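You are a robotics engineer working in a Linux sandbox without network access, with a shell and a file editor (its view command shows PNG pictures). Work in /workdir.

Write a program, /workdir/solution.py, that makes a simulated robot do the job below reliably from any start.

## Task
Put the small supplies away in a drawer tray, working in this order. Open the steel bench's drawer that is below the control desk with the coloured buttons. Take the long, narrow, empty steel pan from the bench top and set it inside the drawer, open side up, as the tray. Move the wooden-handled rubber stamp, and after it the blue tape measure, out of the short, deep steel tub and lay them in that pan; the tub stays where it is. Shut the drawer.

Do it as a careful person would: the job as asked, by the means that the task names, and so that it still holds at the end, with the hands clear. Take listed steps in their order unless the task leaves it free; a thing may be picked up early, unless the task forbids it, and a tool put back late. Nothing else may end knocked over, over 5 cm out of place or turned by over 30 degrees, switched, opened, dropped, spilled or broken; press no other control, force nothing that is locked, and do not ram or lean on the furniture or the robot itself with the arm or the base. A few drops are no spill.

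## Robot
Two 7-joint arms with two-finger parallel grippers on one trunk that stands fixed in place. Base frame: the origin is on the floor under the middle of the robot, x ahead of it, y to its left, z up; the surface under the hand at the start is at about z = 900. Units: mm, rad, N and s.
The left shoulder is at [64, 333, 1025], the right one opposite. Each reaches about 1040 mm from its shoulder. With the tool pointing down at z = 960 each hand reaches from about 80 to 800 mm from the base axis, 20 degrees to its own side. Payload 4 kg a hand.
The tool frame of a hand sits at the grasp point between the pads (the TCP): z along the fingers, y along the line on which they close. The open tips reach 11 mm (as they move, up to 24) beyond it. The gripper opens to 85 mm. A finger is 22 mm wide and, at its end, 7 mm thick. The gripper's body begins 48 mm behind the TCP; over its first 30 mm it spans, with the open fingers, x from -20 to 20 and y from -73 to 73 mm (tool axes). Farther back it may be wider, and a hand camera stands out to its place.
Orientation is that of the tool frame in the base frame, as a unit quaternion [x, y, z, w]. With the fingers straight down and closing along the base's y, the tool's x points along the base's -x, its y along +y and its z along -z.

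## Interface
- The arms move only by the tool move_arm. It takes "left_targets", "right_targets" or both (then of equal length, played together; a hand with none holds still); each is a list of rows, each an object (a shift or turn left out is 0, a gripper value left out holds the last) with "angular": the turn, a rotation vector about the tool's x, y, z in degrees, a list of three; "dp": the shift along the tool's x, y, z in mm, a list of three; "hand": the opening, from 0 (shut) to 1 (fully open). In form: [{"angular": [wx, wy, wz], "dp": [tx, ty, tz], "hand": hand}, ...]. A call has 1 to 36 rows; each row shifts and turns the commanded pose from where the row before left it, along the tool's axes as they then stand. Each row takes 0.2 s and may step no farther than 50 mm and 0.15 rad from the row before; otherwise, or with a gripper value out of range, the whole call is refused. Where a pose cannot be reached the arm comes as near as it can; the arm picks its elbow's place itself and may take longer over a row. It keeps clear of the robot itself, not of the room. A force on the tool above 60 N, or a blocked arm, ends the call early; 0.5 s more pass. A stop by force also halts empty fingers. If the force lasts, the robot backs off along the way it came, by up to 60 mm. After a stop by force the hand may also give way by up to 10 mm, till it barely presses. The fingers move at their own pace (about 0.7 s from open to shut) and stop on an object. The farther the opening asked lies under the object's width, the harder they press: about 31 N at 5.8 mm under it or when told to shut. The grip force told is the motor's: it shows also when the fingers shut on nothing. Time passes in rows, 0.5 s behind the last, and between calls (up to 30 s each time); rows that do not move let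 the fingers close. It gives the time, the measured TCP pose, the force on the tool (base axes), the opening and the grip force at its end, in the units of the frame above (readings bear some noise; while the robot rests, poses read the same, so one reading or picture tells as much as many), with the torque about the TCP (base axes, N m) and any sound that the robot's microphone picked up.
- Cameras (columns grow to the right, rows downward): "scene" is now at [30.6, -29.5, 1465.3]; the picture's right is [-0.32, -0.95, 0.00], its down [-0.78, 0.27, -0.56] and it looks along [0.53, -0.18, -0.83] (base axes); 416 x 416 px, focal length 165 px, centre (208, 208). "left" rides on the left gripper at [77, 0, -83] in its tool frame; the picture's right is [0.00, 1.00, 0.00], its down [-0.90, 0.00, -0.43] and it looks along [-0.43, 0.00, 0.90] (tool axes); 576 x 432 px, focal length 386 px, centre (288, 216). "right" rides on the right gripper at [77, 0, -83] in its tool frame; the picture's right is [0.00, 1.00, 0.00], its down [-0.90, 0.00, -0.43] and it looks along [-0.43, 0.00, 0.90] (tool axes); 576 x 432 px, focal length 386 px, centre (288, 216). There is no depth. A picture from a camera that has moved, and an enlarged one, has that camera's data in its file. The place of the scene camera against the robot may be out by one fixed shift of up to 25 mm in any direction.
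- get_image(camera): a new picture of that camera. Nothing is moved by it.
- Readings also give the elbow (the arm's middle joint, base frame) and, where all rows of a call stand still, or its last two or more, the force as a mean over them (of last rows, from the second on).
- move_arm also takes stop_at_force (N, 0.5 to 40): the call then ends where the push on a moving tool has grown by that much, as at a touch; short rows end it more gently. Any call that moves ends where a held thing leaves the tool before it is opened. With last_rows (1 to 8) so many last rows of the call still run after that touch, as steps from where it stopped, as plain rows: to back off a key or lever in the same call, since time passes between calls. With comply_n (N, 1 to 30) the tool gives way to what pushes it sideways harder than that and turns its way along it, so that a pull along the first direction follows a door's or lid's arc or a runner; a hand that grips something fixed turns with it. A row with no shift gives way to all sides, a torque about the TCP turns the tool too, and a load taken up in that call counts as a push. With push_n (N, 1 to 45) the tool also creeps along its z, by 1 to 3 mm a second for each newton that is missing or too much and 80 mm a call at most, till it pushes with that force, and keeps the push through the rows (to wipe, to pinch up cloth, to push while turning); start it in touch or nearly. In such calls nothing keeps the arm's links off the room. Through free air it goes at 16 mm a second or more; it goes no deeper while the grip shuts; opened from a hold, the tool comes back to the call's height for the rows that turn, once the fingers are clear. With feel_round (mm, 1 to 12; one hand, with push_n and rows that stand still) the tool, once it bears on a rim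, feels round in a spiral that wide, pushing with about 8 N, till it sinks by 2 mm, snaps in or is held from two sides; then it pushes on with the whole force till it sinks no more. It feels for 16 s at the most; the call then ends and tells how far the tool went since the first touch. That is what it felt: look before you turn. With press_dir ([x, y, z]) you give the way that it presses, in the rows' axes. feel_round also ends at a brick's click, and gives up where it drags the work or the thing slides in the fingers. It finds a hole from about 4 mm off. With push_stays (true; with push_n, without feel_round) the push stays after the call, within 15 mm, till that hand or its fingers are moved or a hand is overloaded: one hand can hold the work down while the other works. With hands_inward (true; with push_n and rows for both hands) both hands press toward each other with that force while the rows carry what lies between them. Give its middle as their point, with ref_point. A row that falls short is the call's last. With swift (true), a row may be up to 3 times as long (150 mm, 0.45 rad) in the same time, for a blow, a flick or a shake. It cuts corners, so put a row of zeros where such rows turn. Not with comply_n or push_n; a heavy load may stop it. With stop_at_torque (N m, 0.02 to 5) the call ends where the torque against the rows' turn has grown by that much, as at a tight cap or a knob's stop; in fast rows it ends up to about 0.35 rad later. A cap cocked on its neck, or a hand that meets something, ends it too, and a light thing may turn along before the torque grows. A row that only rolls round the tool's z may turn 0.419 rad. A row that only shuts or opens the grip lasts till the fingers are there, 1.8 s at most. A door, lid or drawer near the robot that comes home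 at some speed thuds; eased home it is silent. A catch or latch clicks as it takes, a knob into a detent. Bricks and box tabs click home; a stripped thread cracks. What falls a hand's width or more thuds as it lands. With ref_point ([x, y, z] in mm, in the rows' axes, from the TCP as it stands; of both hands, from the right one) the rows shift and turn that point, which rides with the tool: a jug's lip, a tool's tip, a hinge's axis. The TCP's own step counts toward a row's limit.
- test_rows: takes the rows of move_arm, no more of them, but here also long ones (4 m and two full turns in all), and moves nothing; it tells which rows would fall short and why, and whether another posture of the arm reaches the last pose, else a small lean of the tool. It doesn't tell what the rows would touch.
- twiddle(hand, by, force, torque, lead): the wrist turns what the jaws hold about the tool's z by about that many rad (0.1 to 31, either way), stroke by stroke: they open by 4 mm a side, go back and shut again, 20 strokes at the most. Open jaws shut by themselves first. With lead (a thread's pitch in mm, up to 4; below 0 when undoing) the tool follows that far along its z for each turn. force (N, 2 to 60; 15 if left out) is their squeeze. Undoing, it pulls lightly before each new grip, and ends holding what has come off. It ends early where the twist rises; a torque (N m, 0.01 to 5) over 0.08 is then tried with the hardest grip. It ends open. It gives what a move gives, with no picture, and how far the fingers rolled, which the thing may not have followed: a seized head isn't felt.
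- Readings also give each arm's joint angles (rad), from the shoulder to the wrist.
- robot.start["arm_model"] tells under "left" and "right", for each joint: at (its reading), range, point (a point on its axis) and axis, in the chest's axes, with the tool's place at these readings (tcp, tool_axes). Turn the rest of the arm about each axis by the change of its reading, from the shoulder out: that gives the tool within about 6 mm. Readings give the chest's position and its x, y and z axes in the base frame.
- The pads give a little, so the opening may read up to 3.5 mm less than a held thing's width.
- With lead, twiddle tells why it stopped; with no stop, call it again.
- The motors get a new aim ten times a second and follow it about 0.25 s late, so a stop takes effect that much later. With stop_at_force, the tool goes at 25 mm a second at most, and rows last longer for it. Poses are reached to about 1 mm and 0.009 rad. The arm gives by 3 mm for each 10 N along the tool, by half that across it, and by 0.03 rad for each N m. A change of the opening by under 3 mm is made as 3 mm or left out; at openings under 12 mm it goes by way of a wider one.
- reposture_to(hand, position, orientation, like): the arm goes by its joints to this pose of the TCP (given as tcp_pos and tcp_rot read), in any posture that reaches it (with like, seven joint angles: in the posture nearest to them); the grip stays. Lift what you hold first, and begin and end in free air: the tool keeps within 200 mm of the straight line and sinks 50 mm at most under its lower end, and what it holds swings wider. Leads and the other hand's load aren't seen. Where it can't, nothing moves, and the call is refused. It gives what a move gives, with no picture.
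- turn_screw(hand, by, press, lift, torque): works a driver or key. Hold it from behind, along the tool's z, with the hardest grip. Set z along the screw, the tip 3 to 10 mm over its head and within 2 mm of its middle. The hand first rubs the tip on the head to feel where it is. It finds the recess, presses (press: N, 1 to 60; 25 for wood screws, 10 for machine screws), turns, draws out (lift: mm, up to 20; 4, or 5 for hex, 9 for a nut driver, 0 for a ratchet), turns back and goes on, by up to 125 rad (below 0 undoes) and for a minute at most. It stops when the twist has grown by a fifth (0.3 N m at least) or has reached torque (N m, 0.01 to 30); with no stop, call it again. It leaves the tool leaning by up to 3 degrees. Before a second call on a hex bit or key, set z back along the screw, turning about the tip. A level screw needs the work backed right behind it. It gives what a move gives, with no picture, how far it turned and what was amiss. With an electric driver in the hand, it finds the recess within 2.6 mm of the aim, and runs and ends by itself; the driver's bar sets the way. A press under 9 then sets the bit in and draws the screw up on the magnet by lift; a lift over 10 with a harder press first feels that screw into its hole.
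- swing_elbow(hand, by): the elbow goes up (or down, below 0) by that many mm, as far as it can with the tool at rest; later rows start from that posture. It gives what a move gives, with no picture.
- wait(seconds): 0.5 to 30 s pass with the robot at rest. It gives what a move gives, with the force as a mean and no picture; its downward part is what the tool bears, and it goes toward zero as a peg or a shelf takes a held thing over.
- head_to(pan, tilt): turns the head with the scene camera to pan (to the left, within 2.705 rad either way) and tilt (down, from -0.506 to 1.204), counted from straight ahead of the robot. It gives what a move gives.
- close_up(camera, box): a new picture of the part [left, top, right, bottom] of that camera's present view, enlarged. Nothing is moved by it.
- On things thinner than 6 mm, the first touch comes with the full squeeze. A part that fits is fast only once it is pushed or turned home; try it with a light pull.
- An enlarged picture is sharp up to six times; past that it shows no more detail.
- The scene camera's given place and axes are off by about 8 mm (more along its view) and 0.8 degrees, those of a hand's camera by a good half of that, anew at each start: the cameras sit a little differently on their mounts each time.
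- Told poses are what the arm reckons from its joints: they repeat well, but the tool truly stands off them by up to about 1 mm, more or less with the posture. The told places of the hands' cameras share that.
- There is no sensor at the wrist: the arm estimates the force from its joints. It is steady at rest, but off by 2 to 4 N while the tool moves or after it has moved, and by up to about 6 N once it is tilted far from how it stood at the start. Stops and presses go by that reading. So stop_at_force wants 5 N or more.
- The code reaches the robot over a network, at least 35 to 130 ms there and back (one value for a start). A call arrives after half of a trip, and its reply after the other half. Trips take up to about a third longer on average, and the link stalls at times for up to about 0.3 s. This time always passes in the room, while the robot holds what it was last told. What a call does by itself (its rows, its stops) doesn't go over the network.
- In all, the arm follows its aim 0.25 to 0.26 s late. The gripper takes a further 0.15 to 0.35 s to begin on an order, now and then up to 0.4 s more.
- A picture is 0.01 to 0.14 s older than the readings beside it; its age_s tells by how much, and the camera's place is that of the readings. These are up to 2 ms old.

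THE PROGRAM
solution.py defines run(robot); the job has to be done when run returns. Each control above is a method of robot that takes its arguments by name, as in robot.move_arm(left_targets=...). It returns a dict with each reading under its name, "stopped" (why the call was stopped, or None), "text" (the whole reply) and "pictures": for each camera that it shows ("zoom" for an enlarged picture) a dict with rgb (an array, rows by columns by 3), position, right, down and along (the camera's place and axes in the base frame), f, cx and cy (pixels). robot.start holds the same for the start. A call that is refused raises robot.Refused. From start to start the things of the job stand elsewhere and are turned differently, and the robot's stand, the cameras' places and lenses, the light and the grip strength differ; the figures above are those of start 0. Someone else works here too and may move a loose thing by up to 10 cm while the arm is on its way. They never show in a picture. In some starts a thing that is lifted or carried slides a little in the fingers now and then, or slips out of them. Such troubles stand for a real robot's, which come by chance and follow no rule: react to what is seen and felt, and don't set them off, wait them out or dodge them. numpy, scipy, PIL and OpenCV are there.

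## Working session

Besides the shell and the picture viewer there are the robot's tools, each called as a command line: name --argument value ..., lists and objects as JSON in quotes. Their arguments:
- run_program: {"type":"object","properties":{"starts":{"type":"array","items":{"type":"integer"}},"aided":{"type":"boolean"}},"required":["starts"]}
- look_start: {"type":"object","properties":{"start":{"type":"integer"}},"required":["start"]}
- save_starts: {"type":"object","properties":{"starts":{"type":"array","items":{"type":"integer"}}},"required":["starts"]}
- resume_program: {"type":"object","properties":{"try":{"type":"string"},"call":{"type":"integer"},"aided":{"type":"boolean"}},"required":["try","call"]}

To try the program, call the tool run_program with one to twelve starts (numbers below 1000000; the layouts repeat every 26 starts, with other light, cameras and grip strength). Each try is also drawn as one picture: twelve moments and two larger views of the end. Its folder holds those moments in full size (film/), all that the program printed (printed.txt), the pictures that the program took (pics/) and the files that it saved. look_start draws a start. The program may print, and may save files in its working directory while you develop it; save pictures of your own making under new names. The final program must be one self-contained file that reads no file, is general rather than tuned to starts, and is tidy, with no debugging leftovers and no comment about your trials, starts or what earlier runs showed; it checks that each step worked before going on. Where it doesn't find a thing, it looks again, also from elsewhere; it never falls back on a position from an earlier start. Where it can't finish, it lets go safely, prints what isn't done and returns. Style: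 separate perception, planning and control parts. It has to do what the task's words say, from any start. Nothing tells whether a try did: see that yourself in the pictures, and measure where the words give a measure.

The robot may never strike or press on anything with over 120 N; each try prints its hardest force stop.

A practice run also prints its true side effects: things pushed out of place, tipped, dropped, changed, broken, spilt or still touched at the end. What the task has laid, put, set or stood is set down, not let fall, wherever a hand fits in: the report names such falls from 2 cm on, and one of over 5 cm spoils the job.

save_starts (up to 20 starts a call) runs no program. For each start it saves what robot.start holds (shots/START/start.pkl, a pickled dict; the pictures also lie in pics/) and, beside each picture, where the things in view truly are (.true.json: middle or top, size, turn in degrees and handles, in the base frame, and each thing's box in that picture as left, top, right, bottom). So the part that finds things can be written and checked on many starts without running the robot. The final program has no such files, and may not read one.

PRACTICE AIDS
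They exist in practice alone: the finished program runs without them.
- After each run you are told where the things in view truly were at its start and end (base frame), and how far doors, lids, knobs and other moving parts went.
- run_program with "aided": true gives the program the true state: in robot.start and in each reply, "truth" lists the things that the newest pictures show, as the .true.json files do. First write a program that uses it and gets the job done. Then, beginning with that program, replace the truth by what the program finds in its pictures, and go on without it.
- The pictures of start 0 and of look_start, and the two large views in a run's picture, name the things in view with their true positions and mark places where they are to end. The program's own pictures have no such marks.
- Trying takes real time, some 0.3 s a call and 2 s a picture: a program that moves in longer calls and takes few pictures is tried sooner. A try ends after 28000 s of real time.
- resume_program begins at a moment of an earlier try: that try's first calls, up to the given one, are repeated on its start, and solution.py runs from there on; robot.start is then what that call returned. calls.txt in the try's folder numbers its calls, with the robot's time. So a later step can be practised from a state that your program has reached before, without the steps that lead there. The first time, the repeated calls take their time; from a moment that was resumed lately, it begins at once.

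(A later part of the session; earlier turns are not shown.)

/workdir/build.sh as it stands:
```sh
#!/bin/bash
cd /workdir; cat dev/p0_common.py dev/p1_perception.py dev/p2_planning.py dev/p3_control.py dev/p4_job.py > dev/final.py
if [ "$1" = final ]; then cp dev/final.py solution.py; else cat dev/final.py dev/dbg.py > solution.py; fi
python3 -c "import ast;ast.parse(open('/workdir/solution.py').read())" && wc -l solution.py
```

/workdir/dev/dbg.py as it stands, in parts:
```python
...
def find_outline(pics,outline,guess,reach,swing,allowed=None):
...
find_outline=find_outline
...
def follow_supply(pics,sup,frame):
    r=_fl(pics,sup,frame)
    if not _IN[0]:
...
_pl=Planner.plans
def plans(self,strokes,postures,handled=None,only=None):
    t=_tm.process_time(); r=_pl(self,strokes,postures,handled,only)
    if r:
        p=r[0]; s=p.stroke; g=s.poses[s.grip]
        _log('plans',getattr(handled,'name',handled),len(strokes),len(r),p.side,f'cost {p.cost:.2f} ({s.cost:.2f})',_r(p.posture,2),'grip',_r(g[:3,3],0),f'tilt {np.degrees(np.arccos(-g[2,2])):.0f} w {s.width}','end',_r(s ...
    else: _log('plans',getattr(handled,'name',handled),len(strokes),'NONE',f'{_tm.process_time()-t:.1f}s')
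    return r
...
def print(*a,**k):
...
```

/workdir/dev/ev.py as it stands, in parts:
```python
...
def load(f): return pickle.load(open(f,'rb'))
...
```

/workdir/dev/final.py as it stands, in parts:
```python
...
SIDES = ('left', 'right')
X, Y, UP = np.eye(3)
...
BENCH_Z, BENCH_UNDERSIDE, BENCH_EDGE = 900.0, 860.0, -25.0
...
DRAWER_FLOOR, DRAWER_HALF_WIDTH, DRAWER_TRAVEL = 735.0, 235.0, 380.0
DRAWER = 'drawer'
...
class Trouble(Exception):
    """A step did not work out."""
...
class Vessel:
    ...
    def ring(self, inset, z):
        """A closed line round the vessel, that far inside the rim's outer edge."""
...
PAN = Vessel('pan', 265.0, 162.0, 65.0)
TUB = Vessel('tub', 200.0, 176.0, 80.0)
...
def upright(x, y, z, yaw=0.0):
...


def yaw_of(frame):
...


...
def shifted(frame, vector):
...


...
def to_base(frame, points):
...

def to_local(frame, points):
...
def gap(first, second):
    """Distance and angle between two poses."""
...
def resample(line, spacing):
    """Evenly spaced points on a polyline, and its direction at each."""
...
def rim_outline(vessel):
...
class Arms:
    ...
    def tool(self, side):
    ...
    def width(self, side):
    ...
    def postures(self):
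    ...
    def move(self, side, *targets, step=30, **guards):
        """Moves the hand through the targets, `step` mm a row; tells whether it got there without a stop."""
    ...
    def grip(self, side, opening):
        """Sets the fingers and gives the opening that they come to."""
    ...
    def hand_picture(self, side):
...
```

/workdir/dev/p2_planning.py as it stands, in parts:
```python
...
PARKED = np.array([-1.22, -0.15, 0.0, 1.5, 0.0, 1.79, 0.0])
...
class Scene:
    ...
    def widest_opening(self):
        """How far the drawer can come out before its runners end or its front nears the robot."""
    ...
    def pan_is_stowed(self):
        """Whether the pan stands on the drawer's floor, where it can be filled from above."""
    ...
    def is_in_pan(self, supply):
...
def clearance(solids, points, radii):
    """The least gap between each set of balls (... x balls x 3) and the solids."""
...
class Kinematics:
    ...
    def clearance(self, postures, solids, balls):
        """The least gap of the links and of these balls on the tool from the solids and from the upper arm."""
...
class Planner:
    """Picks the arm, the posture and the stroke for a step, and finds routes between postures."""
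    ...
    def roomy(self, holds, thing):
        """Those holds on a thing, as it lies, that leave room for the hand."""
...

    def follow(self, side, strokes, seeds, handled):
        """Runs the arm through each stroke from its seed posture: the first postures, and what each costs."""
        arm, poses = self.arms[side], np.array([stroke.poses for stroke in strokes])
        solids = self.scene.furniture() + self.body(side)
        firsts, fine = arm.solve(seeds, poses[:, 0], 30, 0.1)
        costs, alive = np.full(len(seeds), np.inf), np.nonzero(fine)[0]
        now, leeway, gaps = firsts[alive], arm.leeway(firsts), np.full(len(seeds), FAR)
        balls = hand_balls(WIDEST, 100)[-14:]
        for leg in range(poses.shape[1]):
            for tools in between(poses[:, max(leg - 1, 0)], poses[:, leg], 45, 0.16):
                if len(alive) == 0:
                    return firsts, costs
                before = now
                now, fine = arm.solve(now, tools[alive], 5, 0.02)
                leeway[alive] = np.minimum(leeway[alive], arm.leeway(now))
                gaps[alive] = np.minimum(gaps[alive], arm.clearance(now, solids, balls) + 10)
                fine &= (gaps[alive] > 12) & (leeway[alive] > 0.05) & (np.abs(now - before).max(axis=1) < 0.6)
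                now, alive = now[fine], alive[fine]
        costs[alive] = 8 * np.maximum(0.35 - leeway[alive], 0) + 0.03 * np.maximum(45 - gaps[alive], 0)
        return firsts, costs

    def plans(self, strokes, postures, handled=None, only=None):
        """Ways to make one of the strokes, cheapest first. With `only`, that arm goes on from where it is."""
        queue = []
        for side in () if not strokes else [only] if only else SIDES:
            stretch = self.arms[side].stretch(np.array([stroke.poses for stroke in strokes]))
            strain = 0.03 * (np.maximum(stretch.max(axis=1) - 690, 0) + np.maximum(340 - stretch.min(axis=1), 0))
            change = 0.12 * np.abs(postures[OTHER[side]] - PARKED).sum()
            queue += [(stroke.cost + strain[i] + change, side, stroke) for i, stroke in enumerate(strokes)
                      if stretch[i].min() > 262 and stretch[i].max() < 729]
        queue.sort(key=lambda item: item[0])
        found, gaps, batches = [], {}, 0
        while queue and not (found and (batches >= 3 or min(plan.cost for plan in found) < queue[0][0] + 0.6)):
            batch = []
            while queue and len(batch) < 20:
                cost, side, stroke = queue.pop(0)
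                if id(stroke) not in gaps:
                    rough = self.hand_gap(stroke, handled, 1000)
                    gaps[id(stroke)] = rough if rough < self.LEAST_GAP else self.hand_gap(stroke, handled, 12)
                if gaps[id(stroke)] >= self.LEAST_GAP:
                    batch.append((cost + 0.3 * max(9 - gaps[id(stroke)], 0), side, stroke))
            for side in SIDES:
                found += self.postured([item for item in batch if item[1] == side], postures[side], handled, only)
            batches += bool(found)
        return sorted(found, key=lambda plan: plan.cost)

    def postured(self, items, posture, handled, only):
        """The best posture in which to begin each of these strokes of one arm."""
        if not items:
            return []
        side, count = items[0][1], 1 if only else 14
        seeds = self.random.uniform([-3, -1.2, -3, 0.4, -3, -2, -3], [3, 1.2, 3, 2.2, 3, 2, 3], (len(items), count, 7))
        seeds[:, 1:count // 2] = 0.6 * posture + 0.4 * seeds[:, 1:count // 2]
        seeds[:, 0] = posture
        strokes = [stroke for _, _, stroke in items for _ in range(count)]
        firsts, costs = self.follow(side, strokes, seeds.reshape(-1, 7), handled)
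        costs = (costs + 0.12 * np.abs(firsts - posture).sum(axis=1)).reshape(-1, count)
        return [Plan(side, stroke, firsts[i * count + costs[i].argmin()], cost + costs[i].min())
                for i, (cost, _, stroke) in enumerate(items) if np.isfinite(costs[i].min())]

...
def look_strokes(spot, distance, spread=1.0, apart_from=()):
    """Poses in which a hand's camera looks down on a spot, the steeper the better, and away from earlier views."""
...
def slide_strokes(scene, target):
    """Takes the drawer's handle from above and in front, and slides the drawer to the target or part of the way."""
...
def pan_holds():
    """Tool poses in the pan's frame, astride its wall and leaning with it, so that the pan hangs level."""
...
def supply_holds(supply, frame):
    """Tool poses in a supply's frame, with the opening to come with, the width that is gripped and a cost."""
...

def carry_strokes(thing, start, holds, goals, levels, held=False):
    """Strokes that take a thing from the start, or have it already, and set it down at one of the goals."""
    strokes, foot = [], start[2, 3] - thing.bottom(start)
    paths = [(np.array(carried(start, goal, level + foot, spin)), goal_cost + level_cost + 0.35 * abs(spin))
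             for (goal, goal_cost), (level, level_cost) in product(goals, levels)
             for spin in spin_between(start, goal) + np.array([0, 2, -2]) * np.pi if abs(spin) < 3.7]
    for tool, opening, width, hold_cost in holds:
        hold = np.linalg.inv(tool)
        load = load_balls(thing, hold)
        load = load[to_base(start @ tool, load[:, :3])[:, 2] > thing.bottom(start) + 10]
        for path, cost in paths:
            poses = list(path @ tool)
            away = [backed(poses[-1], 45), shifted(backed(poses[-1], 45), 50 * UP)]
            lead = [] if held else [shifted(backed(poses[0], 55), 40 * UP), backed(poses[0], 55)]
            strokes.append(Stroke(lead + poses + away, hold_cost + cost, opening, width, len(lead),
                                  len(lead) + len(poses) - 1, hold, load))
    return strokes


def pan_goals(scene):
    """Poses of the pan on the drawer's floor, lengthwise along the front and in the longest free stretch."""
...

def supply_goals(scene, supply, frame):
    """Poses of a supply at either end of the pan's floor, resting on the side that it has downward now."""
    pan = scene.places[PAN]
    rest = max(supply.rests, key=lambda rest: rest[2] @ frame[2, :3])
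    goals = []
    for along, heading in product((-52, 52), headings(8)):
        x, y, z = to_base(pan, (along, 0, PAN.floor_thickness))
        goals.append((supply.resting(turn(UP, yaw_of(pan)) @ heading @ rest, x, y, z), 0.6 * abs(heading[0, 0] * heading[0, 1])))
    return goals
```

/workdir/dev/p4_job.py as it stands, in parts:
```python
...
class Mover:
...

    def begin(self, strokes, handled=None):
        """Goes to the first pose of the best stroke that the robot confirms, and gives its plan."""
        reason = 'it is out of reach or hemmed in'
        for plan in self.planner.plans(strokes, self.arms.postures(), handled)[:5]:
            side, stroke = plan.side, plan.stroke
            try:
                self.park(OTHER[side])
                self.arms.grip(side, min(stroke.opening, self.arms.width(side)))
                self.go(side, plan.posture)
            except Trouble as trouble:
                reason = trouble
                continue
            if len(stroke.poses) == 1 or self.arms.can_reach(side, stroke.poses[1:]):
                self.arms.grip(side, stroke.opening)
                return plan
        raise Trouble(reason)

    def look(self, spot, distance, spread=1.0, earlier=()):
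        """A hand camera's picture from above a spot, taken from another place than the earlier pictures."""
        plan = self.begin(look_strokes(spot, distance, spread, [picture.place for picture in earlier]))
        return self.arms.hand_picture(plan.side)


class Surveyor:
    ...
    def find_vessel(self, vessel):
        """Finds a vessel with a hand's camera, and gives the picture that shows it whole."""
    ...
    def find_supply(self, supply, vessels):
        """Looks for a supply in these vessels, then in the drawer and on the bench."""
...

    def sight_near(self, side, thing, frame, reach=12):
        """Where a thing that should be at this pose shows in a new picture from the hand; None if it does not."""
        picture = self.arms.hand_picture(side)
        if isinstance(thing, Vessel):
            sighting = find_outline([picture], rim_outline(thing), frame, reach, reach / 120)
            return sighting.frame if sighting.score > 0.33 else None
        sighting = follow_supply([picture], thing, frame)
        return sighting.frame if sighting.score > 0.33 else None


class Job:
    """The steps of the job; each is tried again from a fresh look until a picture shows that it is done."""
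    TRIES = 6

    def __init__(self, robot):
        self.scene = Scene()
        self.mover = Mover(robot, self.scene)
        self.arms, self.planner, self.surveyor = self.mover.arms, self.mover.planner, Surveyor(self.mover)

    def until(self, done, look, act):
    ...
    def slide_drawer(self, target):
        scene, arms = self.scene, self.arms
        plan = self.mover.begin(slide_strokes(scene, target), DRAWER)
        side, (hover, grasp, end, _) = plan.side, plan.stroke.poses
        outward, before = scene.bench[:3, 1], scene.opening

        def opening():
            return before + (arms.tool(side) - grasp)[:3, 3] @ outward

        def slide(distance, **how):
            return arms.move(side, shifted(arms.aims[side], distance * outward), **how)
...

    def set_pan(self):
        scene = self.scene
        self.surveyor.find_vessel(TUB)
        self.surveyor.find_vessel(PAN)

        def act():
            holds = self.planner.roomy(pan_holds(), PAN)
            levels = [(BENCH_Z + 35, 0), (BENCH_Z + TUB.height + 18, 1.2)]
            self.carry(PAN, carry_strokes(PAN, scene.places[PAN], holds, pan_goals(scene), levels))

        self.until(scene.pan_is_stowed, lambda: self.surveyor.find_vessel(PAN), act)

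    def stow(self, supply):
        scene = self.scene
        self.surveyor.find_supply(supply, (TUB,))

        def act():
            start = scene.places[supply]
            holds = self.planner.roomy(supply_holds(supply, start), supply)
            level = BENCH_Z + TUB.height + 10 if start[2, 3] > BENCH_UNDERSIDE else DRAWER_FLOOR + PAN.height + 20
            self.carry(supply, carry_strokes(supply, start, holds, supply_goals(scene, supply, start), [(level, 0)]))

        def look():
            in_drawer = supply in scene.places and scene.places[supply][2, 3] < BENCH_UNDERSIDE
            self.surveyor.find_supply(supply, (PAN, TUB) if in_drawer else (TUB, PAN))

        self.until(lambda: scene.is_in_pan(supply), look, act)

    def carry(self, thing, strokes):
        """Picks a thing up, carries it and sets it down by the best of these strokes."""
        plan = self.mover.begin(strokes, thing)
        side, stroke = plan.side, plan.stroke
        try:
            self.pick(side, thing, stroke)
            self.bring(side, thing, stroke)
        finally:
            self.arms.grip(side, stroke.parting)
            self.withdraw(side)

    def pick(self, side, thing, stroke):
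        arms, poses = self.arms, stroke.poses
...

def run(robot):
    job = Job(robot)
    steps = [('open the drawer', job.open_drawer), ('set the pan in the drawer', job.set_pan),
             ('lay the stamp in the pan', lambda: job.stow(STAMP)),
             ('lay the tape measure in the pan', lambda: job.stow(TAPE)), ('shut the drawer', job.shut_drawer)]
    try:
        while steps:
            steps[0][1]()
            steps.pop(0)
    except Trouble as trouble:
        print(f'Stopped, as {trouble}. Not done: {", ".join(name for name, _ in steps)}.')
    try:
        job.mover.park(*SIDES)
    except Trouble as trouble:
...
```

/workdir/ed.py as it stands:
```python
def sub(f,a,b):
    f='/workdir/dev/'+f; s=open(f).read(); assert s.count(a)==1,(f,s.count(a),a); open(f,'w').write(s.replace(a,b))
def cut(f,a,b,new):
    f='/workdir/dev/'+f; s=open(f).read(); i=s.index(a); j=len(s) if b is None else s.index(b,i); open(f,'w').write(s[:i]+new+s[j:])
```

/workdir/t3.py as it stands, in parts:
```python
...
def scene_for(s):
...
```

```bash
cd /workdir && python3 - <<'E'
from ed import *
f='p2_planning.py'
sub(f,"def supply_goals(",'''def handier_pan_places(scene):
    """Poses of the pan on the bench, near the robot and with room round them, the handiest first."""
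    rim, solids, places = resample(PAN.ring(0, PAN.height), 20)[0], scene.solids(PAN), []
    for x, y, yaw in product(range(-330, 1, 55), (-120, -165), np.arange(6) * np.pi / 6):
        frame = scene.bench @ upright(x, y, BENCH_Z, yaw)
        on_bench = to_local(scene.bench, to_base(frame, rim))[:, 1].max() < BENCH_EDGE
        if on_bench and clearance(solids, to_base(frame, rim), 0) > 45:
            places.append((frame, abs(np.sin(yaw)) + abs(np.linalg.norm(frame[:2, 3]) - 640) / 120))
    return sorted(places, key=lambda place: place[1])


def supply_goals(''')
open('dev/p2_planning.py','a').write('''

def pan_plans(planner, postures):
    """Plans that take the pan into the drawer or, failing that, to a place from which there is such a plan."""
    scene = planner.scene
    start, levels = scene.places[PAN], [(BENCH_Z + 35, 0), (BENCH_Z + TUB.height + 18, 1.2)]

    def plans(frame, goals):
        scene.places[PAN] = frame
        found = planner.plans(carry_strokes(PAN, frame, planner.roomy(pan_holds(), PAN), goals, levels), postures, PAN)
        scene.places[PAN] = start
        return found

    direct = plans(start, pan_goals(scene))
    if direct and direct[0].cost < 7:
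        return direct
    for place, _ in handier_pan_places(scene)[:30]:
        onward = plans(place, pan_goals(scene))
        if onward and onward[0].cost < (direct[0].cost - 2 if direct else np.inf):
            if first := plans(start, [(place, 0), (place @ upright(0, 0, 0, np.pi), 0)]):
                return first
    return direct


def supply_plans(planner, postures, supply):
    scene = planner.scene
    start = scene.places[supply]
    holds = planner.roomy(supply_holds(supply, start), supply)
    level = BENCH_Z + TUB.height + 10 if start[2, 3] > BENCH_UNDERSIDE else DRAWER_FLOOR + PAN.height + 20
    return planner.plans(carry_strokes(supply, start, holds, supply_goals(scene, supply, start), [(level, 0)]), postures, supply)
''')
sub(f,"""    def plans(self, strokes, postures, handled=None, only=None):
        \"\"\"Ways to make one of the strokes, cheapest first. With `only`, that arm goes on from where it is.\"\"\"
        queue = []
        for side in () if not strokes else [only] if only else SIDES:""","""    def plans(self, strokes, postures, handled=None):
        \"\"\"Ways to make one of the strokes, cheapest first.\"\"\"
        queue = []
        for side in SIDES if strokes else ():""")
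sub(f,"postures[side], handled, only)","postures[side])")
sub(f,"def postured(self, items, posture, handled, only):","def postured(self, items, posture):")
sub(f,"side, count = items[0][1], 1 if only else 14","side, count = items[0][1], 14")
sub(f,"seeds.reshape(-1, 7), handled)","seeds.reshape(-1, 7))")
sub(f,"def follow(self, side, strokes, seeds, handled):","def follow(self, side, strokes, seeds):")
sub(f,"    def carried_X" if False else "def carry_strokes(thing, start, holds, goals, levels, held=False):\n    \"\"\"Strokes that take a thing from the start, or have it already, and set it down at one of the goals.\"\"\"","def carry_strokes(thing, start, holds, goals, levels):\n    \"\"\"Strokes that take a thing from the start and set it down at one of the goals.\"\"\"")
sub(f,"lead = [] if held else [","lead = [")
sub('dbg.py',"def plans(self,strokes,postures,handled=None,only=None):\n    t=_tm.process_time(); r=_pl(self,strokes,postures,handled,only)","def plans(self,strokes,postures,handled=None):\n    t=_tm.process_time(); r=_pl(self,strokes,postures,handled)")

f='p4_job.py'
sub(f,"""    def begin(self, strokes, handled=None):
        \"\"\"Goes to the first pose of the best stroke that the robot confirms, and gives its plan.\"\"\"
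        reason = 'it is out of reach or hemmed in'
        for plan in self.planner.plans(strokes, self.arms.postures(), handled)[:5]:""","""    def begin(self, plans):
        \"\"\"Goes to the beginning of the first plan that the robot confirms, and gives that plan.\"\"\"
        reason = 'it is out of reach or hemmed in'
        for plan in plans[:5]:""")
sub(f,"""        plan = self.begin(look_strokes(spot, distance, spread, [picture.place for picture in earlier]))
        return self.arms.hand_picture(plan.side)""","""        strokes = look_strokes(spot, distance, spread, [picture.place for picture in earlier])
        return self.arms.hand_picture(self.begin(self.planner.plans(strokes, self.arms.postures())).side)""")
sub(f,"self.mover.begin(slide_strokes(scene, target), DRAWER)","self.mover.begin(self.planner.plans(slide_strokes(scene, target), arms.postures(), DRAWER))")
cut(f,"    def sight_near","class Job",'''    def is_still_there(self, side, thing):
        """Whether a new picture from the hand that is on its way to a thing shows it where it was."""
        picture, frame = self.arms.hand_picture(side), self.scene.places[thing]
        if isinstance(thing, Vessel):
            sighting = find_outline([picture], rim_outline(thing), frame, 105, 0.3)
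        else:
            sighting = follow_supply([picture], thing, frame)
        return sighting.score > 0.4 and gap(sighting.frame, frame)[0] < 7


''')
cut(f,"    def set_pan","def run(",'''    def set_pan(self):
        self.surveyor.find_vessel(TUB)
        self.surveyor.find_vessel(PAN)
        self.until(self.scene.pan_is_stowed, lambda: self.surveyor.find_vessel(PAN),
                   lambda: self.carry(PAN, pan_plans(self.planner, self.arms.postures())))

    def stow(self, supply):
        def look():
            in_drawer = self.scene.places[supply][2, 3] < BENCH_UNDERSIDE
            self.surveyor.find_supply(supply, (PAN, TUB) if in_drawer else (TUB, PAN))

        self.surveyor.find_supply(supply, (TUB,))
        self.until(lambda: self.scene.is_in_pan(supply), look,
                   lambda: self.carry(supply, supply_plans(self.planner, self.arms.postures(), supply)))

    def carry(self, thing, plans):
        """Picks a thing up, carries it and sets it down; if the way is blocked, it is put back."""
        plan = self.mover.begin(plans)
        arms, side, stroke = self.arms, plan.side, plan.stroke
        lead, path, away = np.split(np.array(stroke.poses), [stroke.grip, stroke.release + 1])
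        self.pick(side, thing, stroke)
        passed = 0
        while passed < len(path) - 2 and arms.move(side, path[passed + 1], step=20 if passed else 12):
            passed += 1
        arrived = passed == len(path) - 2 and self.set_down(side, path[-1])
        if arms.width(side) < stroke.width / 3:
            self.scene.places[thing] = arms.tool(side) @ stroke.hold
            arms.move(side, shifted(arms.aims[side], max(path[1][2, 3] - arms.aims[side][2, 3], 0) * UP))
            raise Trouble(f'the {thing.name} slipped out')
        if not arrived:
            arms.move(side, *path[max(passed, 1):0:-1], step=15)
            self.set_down(side, path[0])
            self.let_go(side, stroke.parting, *lead[::-1])
            raise Trouble(f'the way of the {thing.name} was blocked')
        self.scene.places[thing] = path[-1] @ stroke.hold
        self.let_go(side, stroke.parting, *away)

    def pick(self, side, thing, stroke):
        arms, poses = self.arms, stroke.poses
        for index in range(1, stroke.grip + 1):
            if not self.surveyor.is_still_there(side, thing):
                reason = f'the {thing.name} is not where it was'
            elif not arms.move(side, poses[index], stop_at_force=9) and gap(arms.tool(side), poses[index])[0] > 5:
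                reason = f'the hand met something on its way to the {thing.name}'
            elif index == stroke.grip and abs(arms.grip(side, 0) - stroke.width) > 6:
                reason = f'the grip missed the {thing.name}'
            else:
                continue
            self.let_go(side, stroke.opening, *poses[index - 1::-1])
            raise Trouble(reason)

    def set_down(self, side, goal):
        """Lowers the load till it bears, and tells whether that was near the goal's height."""
        def height():
            return self.arms.tool(side)[2, 3] - goal[2, 3]

        for force in (7, 12):
            if height() > 4:
                self.arms.move(side, shifted(goal, -8 * UP), stop_at_force=force)
        return height() < 35

    def let_go(self, side, opening, *way_out):
        self.arms.grip(side, opening)
        self.arms.move(side, *way_out, step=15)


''')
E
./build.sh; cat > t5.py <<'E'
exec(open('t3.py').read().split("if __name__")[0])
rng=np.random.default_rng(int(sys.argv[1])); bad=0
for s in map(int,sys.argv[3:]):
  for k in range(int(sys.argv[2])):
    sc=scene_for(s); st=load(f'/workdir/shots/{s}/start.pkl'); pl=Planner(st,sc); post={x:PARKED for x in SIDES}
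    sc.opening=sc.widest_opening(); sc.rolls=[(-160,-164,760),(-150,-324,783)]; p0=sc.places[PAN]; rim=resample(PAN.ring(0,65),15)[0]
    while True:
        a=rng.uniform(0,6.283); p=shifted(p0,rng.uniform(50,100)*np.array([np.cos(a),np.sin(a),0])); P=to_base(p,rim)
        if clearance(sc.solids(PAN),P,0)>4 and to_local(sc.bench,to_base(p,PAN.ring(26,0)))[:,1].max()<-25: break
    if s==5 and k==0: p=upright(744,-343,900,np.radians(-64))
    sc.places[PAN]=p; t=time.time(); out=[]
    for i in range(3):
        r=pan_plans(pl,post)
        if not r: out.append('NONE'); break
        q=r[0]; sc.places[PAN]=q.stroke.poses[q.stroke.release]@q.stroke.hold; out.append(f'{q.side[0]}{q.cost:.1f}')
        if sc.pan_is_stowed(): break
    if len(out)>1 or out[0]=='NONE' or time.time()-t>8: print(s,to_local(sc.bench,p[:3,3])[:2].round(),round(np.degrees(yaw_of(p)-yaw_of(sc.bench))%180),out,round(time.time()-t,1),flush=True)
E
export OMP_NUM_THREADS=1; (python3 t5.py 0 6 5 6 20 8 12 2 > v/o1.txt 2>&1 &) ; python3 t5.py 0 3 0 1 3 4 7 9 10 11 13 14 15 16 17 18 19 21 22 23 24 25; sleep 20; cat v/o1.txt
```

```text
1762 solution.py
7 [  26. -142.] 89 ['NONE'] 89.4
5 [  13. -343.] 71 ['r3.3', 'r5.2'] 5.7
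5 [ -49. -221.] 71 ['r1.5', 'r4.6'] 5.6
5 [  25. -267.] 71 ['NONE'] 73.7
5 [ -26. -260.] 71 ['r1.5', 'r4.6'] 5.4
5 [ -81. -235.] 71 ['r1.4', 'r4.7'] 5.5
6 [  16. -305.] 85 ['NONE'] 47.0
6 [  23. -168.] 85 ['NONE'] 50.9
```

```bash
cd /workdir && cat build.sh && wc -l dev/*.py && cat v/o1.txt 2>/dev/null; cat dev/p0_common.py
```

```text
#!/bin/bash
cd /workdir; cat dev/p0_common.py dev/p1_perception.py dev/p2_planning.py dev/p3_control.py dev/p4_job.py > dev/final.py
if [ "$1" = final ]; then cp dev/final.py solution.py; else cat dev/final.py dev/dbg.py > solution.py; fi
python3 -c "import ast;ast.parse(open('/workdir/solution.py').read())" && wc -l solution.py
    98 dev/dbg.py
    24 dev/e1.py
    39 dev/e2.py
    20 dev/e3.py
    41 dev/ev.py
  1664 dev/final.py
    29 dev/geo.py
    48 dev/kin.py
   224 dev/p0_common.py
   431 dev/p1_perception.py
   556 dev/p2_planning.py
    95 dev/p3_control.py
   358 dev/p4_job.py
    11 dev/post.py
    52 dev/xlib.py
  3690 total
5 [  13. -343.] 71 ['r3.3', 'r5.2'] 5.7
5 [ -49. -221.] 71 ['r1.5', 'r4.6'] 5.6
5 [  25. -267.] 71 ['NONE'] 73.7
5 [ -26. -260.] 71 ['r1.5', 'r4.6'] 5.4
5 [ -81. -235.] 71 ['r1.4', 'r4.7'] 5.5
6 [  16. -305.] 85 ['NONE'] 47.0
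6 [  23. -168.] 85 ['NONE'] 50.9
20 [-157. -191.] 17 ['r3.8', 'r3.8'] 2.6
20 [-124. -231.] 17 ['l3.7', 'r3.8'] 2.8
20 [-141. -220.] 17 ['NONE'] 13.2
20 [ -50. -257.] 17 ['l4.0', 'r3.8'] 2.6
"""Stow the stamp and the tape measure in a steel pan inside the bench's drawer.

Parts: shapes and frames, perception (pictures to poses), planning (poses to arm paths),
control (paths to robot calls) and the job, which strings them together and checks each step.
Lengths are in mm, angles in rad, and a pose is a 4 x 4 matrix in the base frame.
"""
from dataclasses import dataclass, field
from functools import cache, cached_property
from itertools import product

import cv2
import numpy as np
from scipy.ndimage import map_coordinates
from scipy.optimize import least_squares
from scipy.sparse.csgraph import dijkstra
from scipy.spatial.transform import Rotation

# ======================================================================================
# Shapes and frames
# ======================================================================================

SIDES = ('left', 'right')
X, Y, UP = np.eye(3)

# The bench's frame lies on the floor under the middle of the shut drawer's handle:
# x runs along the bench to the left, y out of it (the way the drawer opens), z up.
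BENCH_Z, BENCH_UNDERSIDE, BENCH_EDGE = 900.0, 860.0, -25.0
BENCH_RIGHT_END = -555.0
BAR_Z, BAR_THICKNESS = 790.0, 12.0
FRONT_OUTSIDE, FRONT_INSIDE, FRONT_HALF_WIDTH, FRONT_TOP = -43.0, -64.0, 273.0, 856.0
DRAWER_FLOOR, DRAWER_HALF_WIDTH, DRAWER_TRAVEL = 735.0, 235.0, 380.0
DRAWER = 'drawer'

# Bounds (x, x, y, y, z, z) of what stands at the back of the bench, and the rolls of tape in the drawer.
DESK = (-150.0, 370.0, -900.0, -485.0, 900.0, 1100.0)
CASE = (-525.0, -185.0, -750.0, -362.0, 900.0, 1070.0)
CASE_FLAPS = (-560.0, -160.0, -750.0, -320.0, 1070.0, 1225.0)
ROLL_RADIUS, ROLL_CORE, ROLL_HEIGHTS = 57.0, 38.0, (25.0, 48.0)

# The robot's own body: the slab that carries the arms, and the hand camera on its tool.
SLAB = (-90.0, 160.0, -475.0, 475.0, 670.0, 745.0)
CAMERA_PLACE = np.array([77.0, 0.0, -83.0])
CAMERA_AXES = np.array([[0.0, 1.0, 0.0], [-0.90283, 0.0, -0.43], [-0.43, 0.0, 0.90283]])
WIDEST = 85.0


class Trouble(Exception):
    """A step did not work out."""


@dataclass(frozen=True)
class Vessel:
    """A flanged steel pan; its frame lies under the middle of its floor, x along its length."""
    name: str
    length: float
    width: float
    height: float
    corner: float = 35.0
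    flange: float = 14.5
    floor_inset: float = 26.0
    floor_thickness: float = 4.0

    def inset(self, points):
        """How far these points of its frame lie inside the rim's outer edge, seen from above."""
        over = np.abs(points[..., :2]) - [self.length / 2 - self.corner, self.width / 2 - self.corner]
        return self.corner - np.linalg.norm(np.maximum(over, 0), axis=-1) - np.minimum(over.max(axis=-1), 0)

    def bottom(self, frame):
        return to_base(frame, self.ring(self.floor_inset, 0))[:, 2].min()

    def ring(self, inset, z):
        """A closed line round the vessel, that far inside the rim's outer edge."""
        angles = np.radians(np.arange(4)[:, None] * 90 + np.linspace(0, 90, 7))
        hubs = np.array([[1, 1], [-1, 1], [-1, -1], [1, -1]]) * [self.length / 2 - self.corner,
                                                                 self.width / 2 - self.corner]
        line = hubs[:, None] + (self.corner - inset) * np.stack([np.cos(angles), np.sin(angles)], -1)
        line = line.reshape(-1, 2)
        return np.column_stack([np.vstack([line, line[:1]]), np.full(len(line) + 1, z)])


PAN = Vessel('pan', 265.0, 162.0, 65.0)
TUB = Vessel('tub', 200.0, 176.0, 80.0)


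def unit(vector):
    vector = np.asarray(vector, float)
    return vector / np.linalg.norm(vector)


def pose(rot=np.eye(3), place=(0, 0, 0)):
    result = np.eye(4)
    result[:3, :3], result[:3, 3] = rot, place
    return result


def turn(axis, angle):
    return Rotation.from_rotvec(np.asarray(axis, float) * angle).as_matrix()


def upright(x, y, z, yaw=0.0):
    return pose(turn(UP, yaw), (x, y, z))


def yaw_of(frame):
    return np.arctan2(frame[1, 0], frame[0, 0])


def tool_axes(pointing, closing):
    """Axes of a tool whose fingers point and close along these directions."""
    pointing = unit(pointing)
    closing = unit(closing - pointing * np.dot(closing, pointing))
    return np.column_stack([np.cross(closing, pointing), closing, pointing])


def shifted(frame, vector):
    return pose(frame[:3, :3], frame[:3, 3] + vector)


def backed(frame, distance):
    return shifted(frame, -distance * frame[:3, 2])


def to_base(frame, points):
    return np.asarray(points) @ frame[:3, :3].T + frame[:3, 3]


def to_local(frame, points):
    return (np.asarray(points) - frame[:3, 3]) @ frame[:3, :3]


def gap(first, second):
    """Distance and angle between two poses."""
    angle = Rotation.from_matrix(first[:3, :3].T @ second[:3, :3]).magnitude()
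    return np.linalg.norm(first[:3, 3] - second[:3, 3]), angle


def between(firsts, seconds, step, angle_step):
    """Poses along straight moves (steps x moves x 4 x 4), without their beginnings."""
    shift = seconds[:, :3, 3] - firsts[:, :3, 3]
    spin = Rotation.from_matrix(firsts[:, :3, :3].transpose(0, 2, 1) @ seconds[:, :3, :3]).as_rotvec()
    count = max(np.linalg.norm(shift, axis=1).max() / step, np.linalg.norm(spin, axis=1).max() / angle_step)
    shares = np.linspace(0, 1, int(count) + 2)[1:, None, None]
    result = np.tile(np.eye(4), (len(shares), len(firsts), 1, 1))
    turns = Rotation.from_rotvec((shares * spin).reshape(-1, 3)).as_matrix()
    result[..., :3, :3] = firsts[:, :3, :3] @ turns.reshape(len(shares), -1, 3, 3)
    result[..., :3, 3] = firsts[:, :3, 3] + shares * shift
    return result


def resample(line, spacing):
    """Evenly spaced points on a polyline, and its direction at each."""
    line = np.asarray(line, float)
    run = np.concatenate([[0], np.cumsum(np.linalg.norm(np.diff(line, axis=0), axis=1))])
    marks = np.linspace(0, run[-1], max(int(round(run[-1] / spacing)), 1) + 1)
    points = np.column_stack([np.interp(marks, run, column) for column in line.T])
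    steps = np.diff(points, axis=0)
    return (points[1:] + points[:-1]) / 2, steps / np.linalg.norm(steps, axis=1, keepdims=True)


def box_corners(x0, x1, y0, y1, z0, z1):
    return np.array(list(product((x0, x1), (y0, y1), (z0, z1))), float)


def fingertip(opening):
    """How far the fingertips reach beyond the TCP at this opening."""
    return 24 - 13 * (opening / WIDEST) ** 2


@dataclass(frozen=True, eq=False)
class Supply:
    """A small thing, made of convex parts; standing, its frame lies under its middle, x along its length.

    Each part has the main colour (BODY), the second colour (TRIM) or none that can be relied on (LABEL).
    `rests` are the turns in which it can stay on a level surface. Each of its `grips` gives the deepest
    place for the TCP, the line of closing, the width there, and how much higher the TCP may be.
    """
    name: str
    colours: tuple
    parts: tuple
    rests: tuple
    grips: tuple

    @cached_property
    def corners(self):
        return np.vstack([corners for corners, _ in self.parts])

    def resting(self, rot, x, y, z):
        """Its pose with this turn and its middle over x, y when it bears on the level z."""
        turned = self.corners @ rot.T
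        middle = (turned.min(axis=0) + turned.max(axis=0)) / 2
        return pose(rot, (x - middle[0], y - middle[1], z - turned[:, 2].min()))

    def middle(self, frame):
        return to_base(frame, (self.corners.min(axis=0) + self.corners.max(axis=0)) / 2)

    def bottom(self, frame):
        return to_base(frame, self.corners)[:, 2].min()


def lathed(*profile, count=12):
    """Corners of a body turned about z, from (radius, z) pairs."""
    angles = np.linspace(0, 2 * np.pi, count, endpoint=False)
    return np.array([(radius * np.cos(a), radius * np.sin(a), z) for radius, z in profile for a in angles])


def tape_disc(radius, y0, y1):
    return lathed((radius, y0), (radius, y1))[:, [0, 2, 1]] + 33 * UP


BODY, TRIM, LABEL = 1, 2, 3
STAMP = Supply('stamp', ('wood',), (
    (box_corners(-31, 31, -15.5, 15.5, 0, 19), BODY), (lathed((8.5, 19), (6.5, 34)), BODY),
    (lathed((6.5, 34), (11, 50), (15.3, 60), (15.8, 65), (13, 71), (5, 77)), BODY),
    (box_corners(-26, 26, 15.4, 15.6, 0, 14), LABEL), (box_corners(-26, 26, -15.6, -15.4, 0, 14), LABEL)),
    (np.eye(3), turn(X, np.pi / 2), turn(X, -np.pi / 2), turn(Y, 1.87), turn(Y, -1.87)),
    (*((64 * UP, turn(UP, angle) @ X, 31.0, 9.0) for angle in np.arange(6) * np.pi / 6),
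     (12 * UP, X, 62.0, 6.0), (12 * UP, Y, 32.0, 12.0)))
TAPE = Supply('tape measure', ('dark', 'blue'), (
    (np.vstack([tape_disc(33, -14, 14), box_corners(-35, 34, -14, 14, 0, 24)]), BODY),
    (tape_disc(26.5, 14, 16.3), TRIM), (tape_disc(26.5, -16.3, -14), TRIM),
    (tape_disc(21, 16.3, 16.5), LABEL), (tape_disc(21, -16.5, -16.3), LABEL),
    (box_corners(-8.5, 8.5, -7, 7, 32, 35) @ turn(Y, 0.72).T + 33 * UP, TRIM)),
    (np.eye(3), turn(X, np.pi / 2), turn(X, -np.pi / 2)),
    ((45 * UP, Y, 32.5, 27.0), (35 * UP, X, 68.0, 9.0), (33 * UP, UP, 66.0, 6.0)))
```

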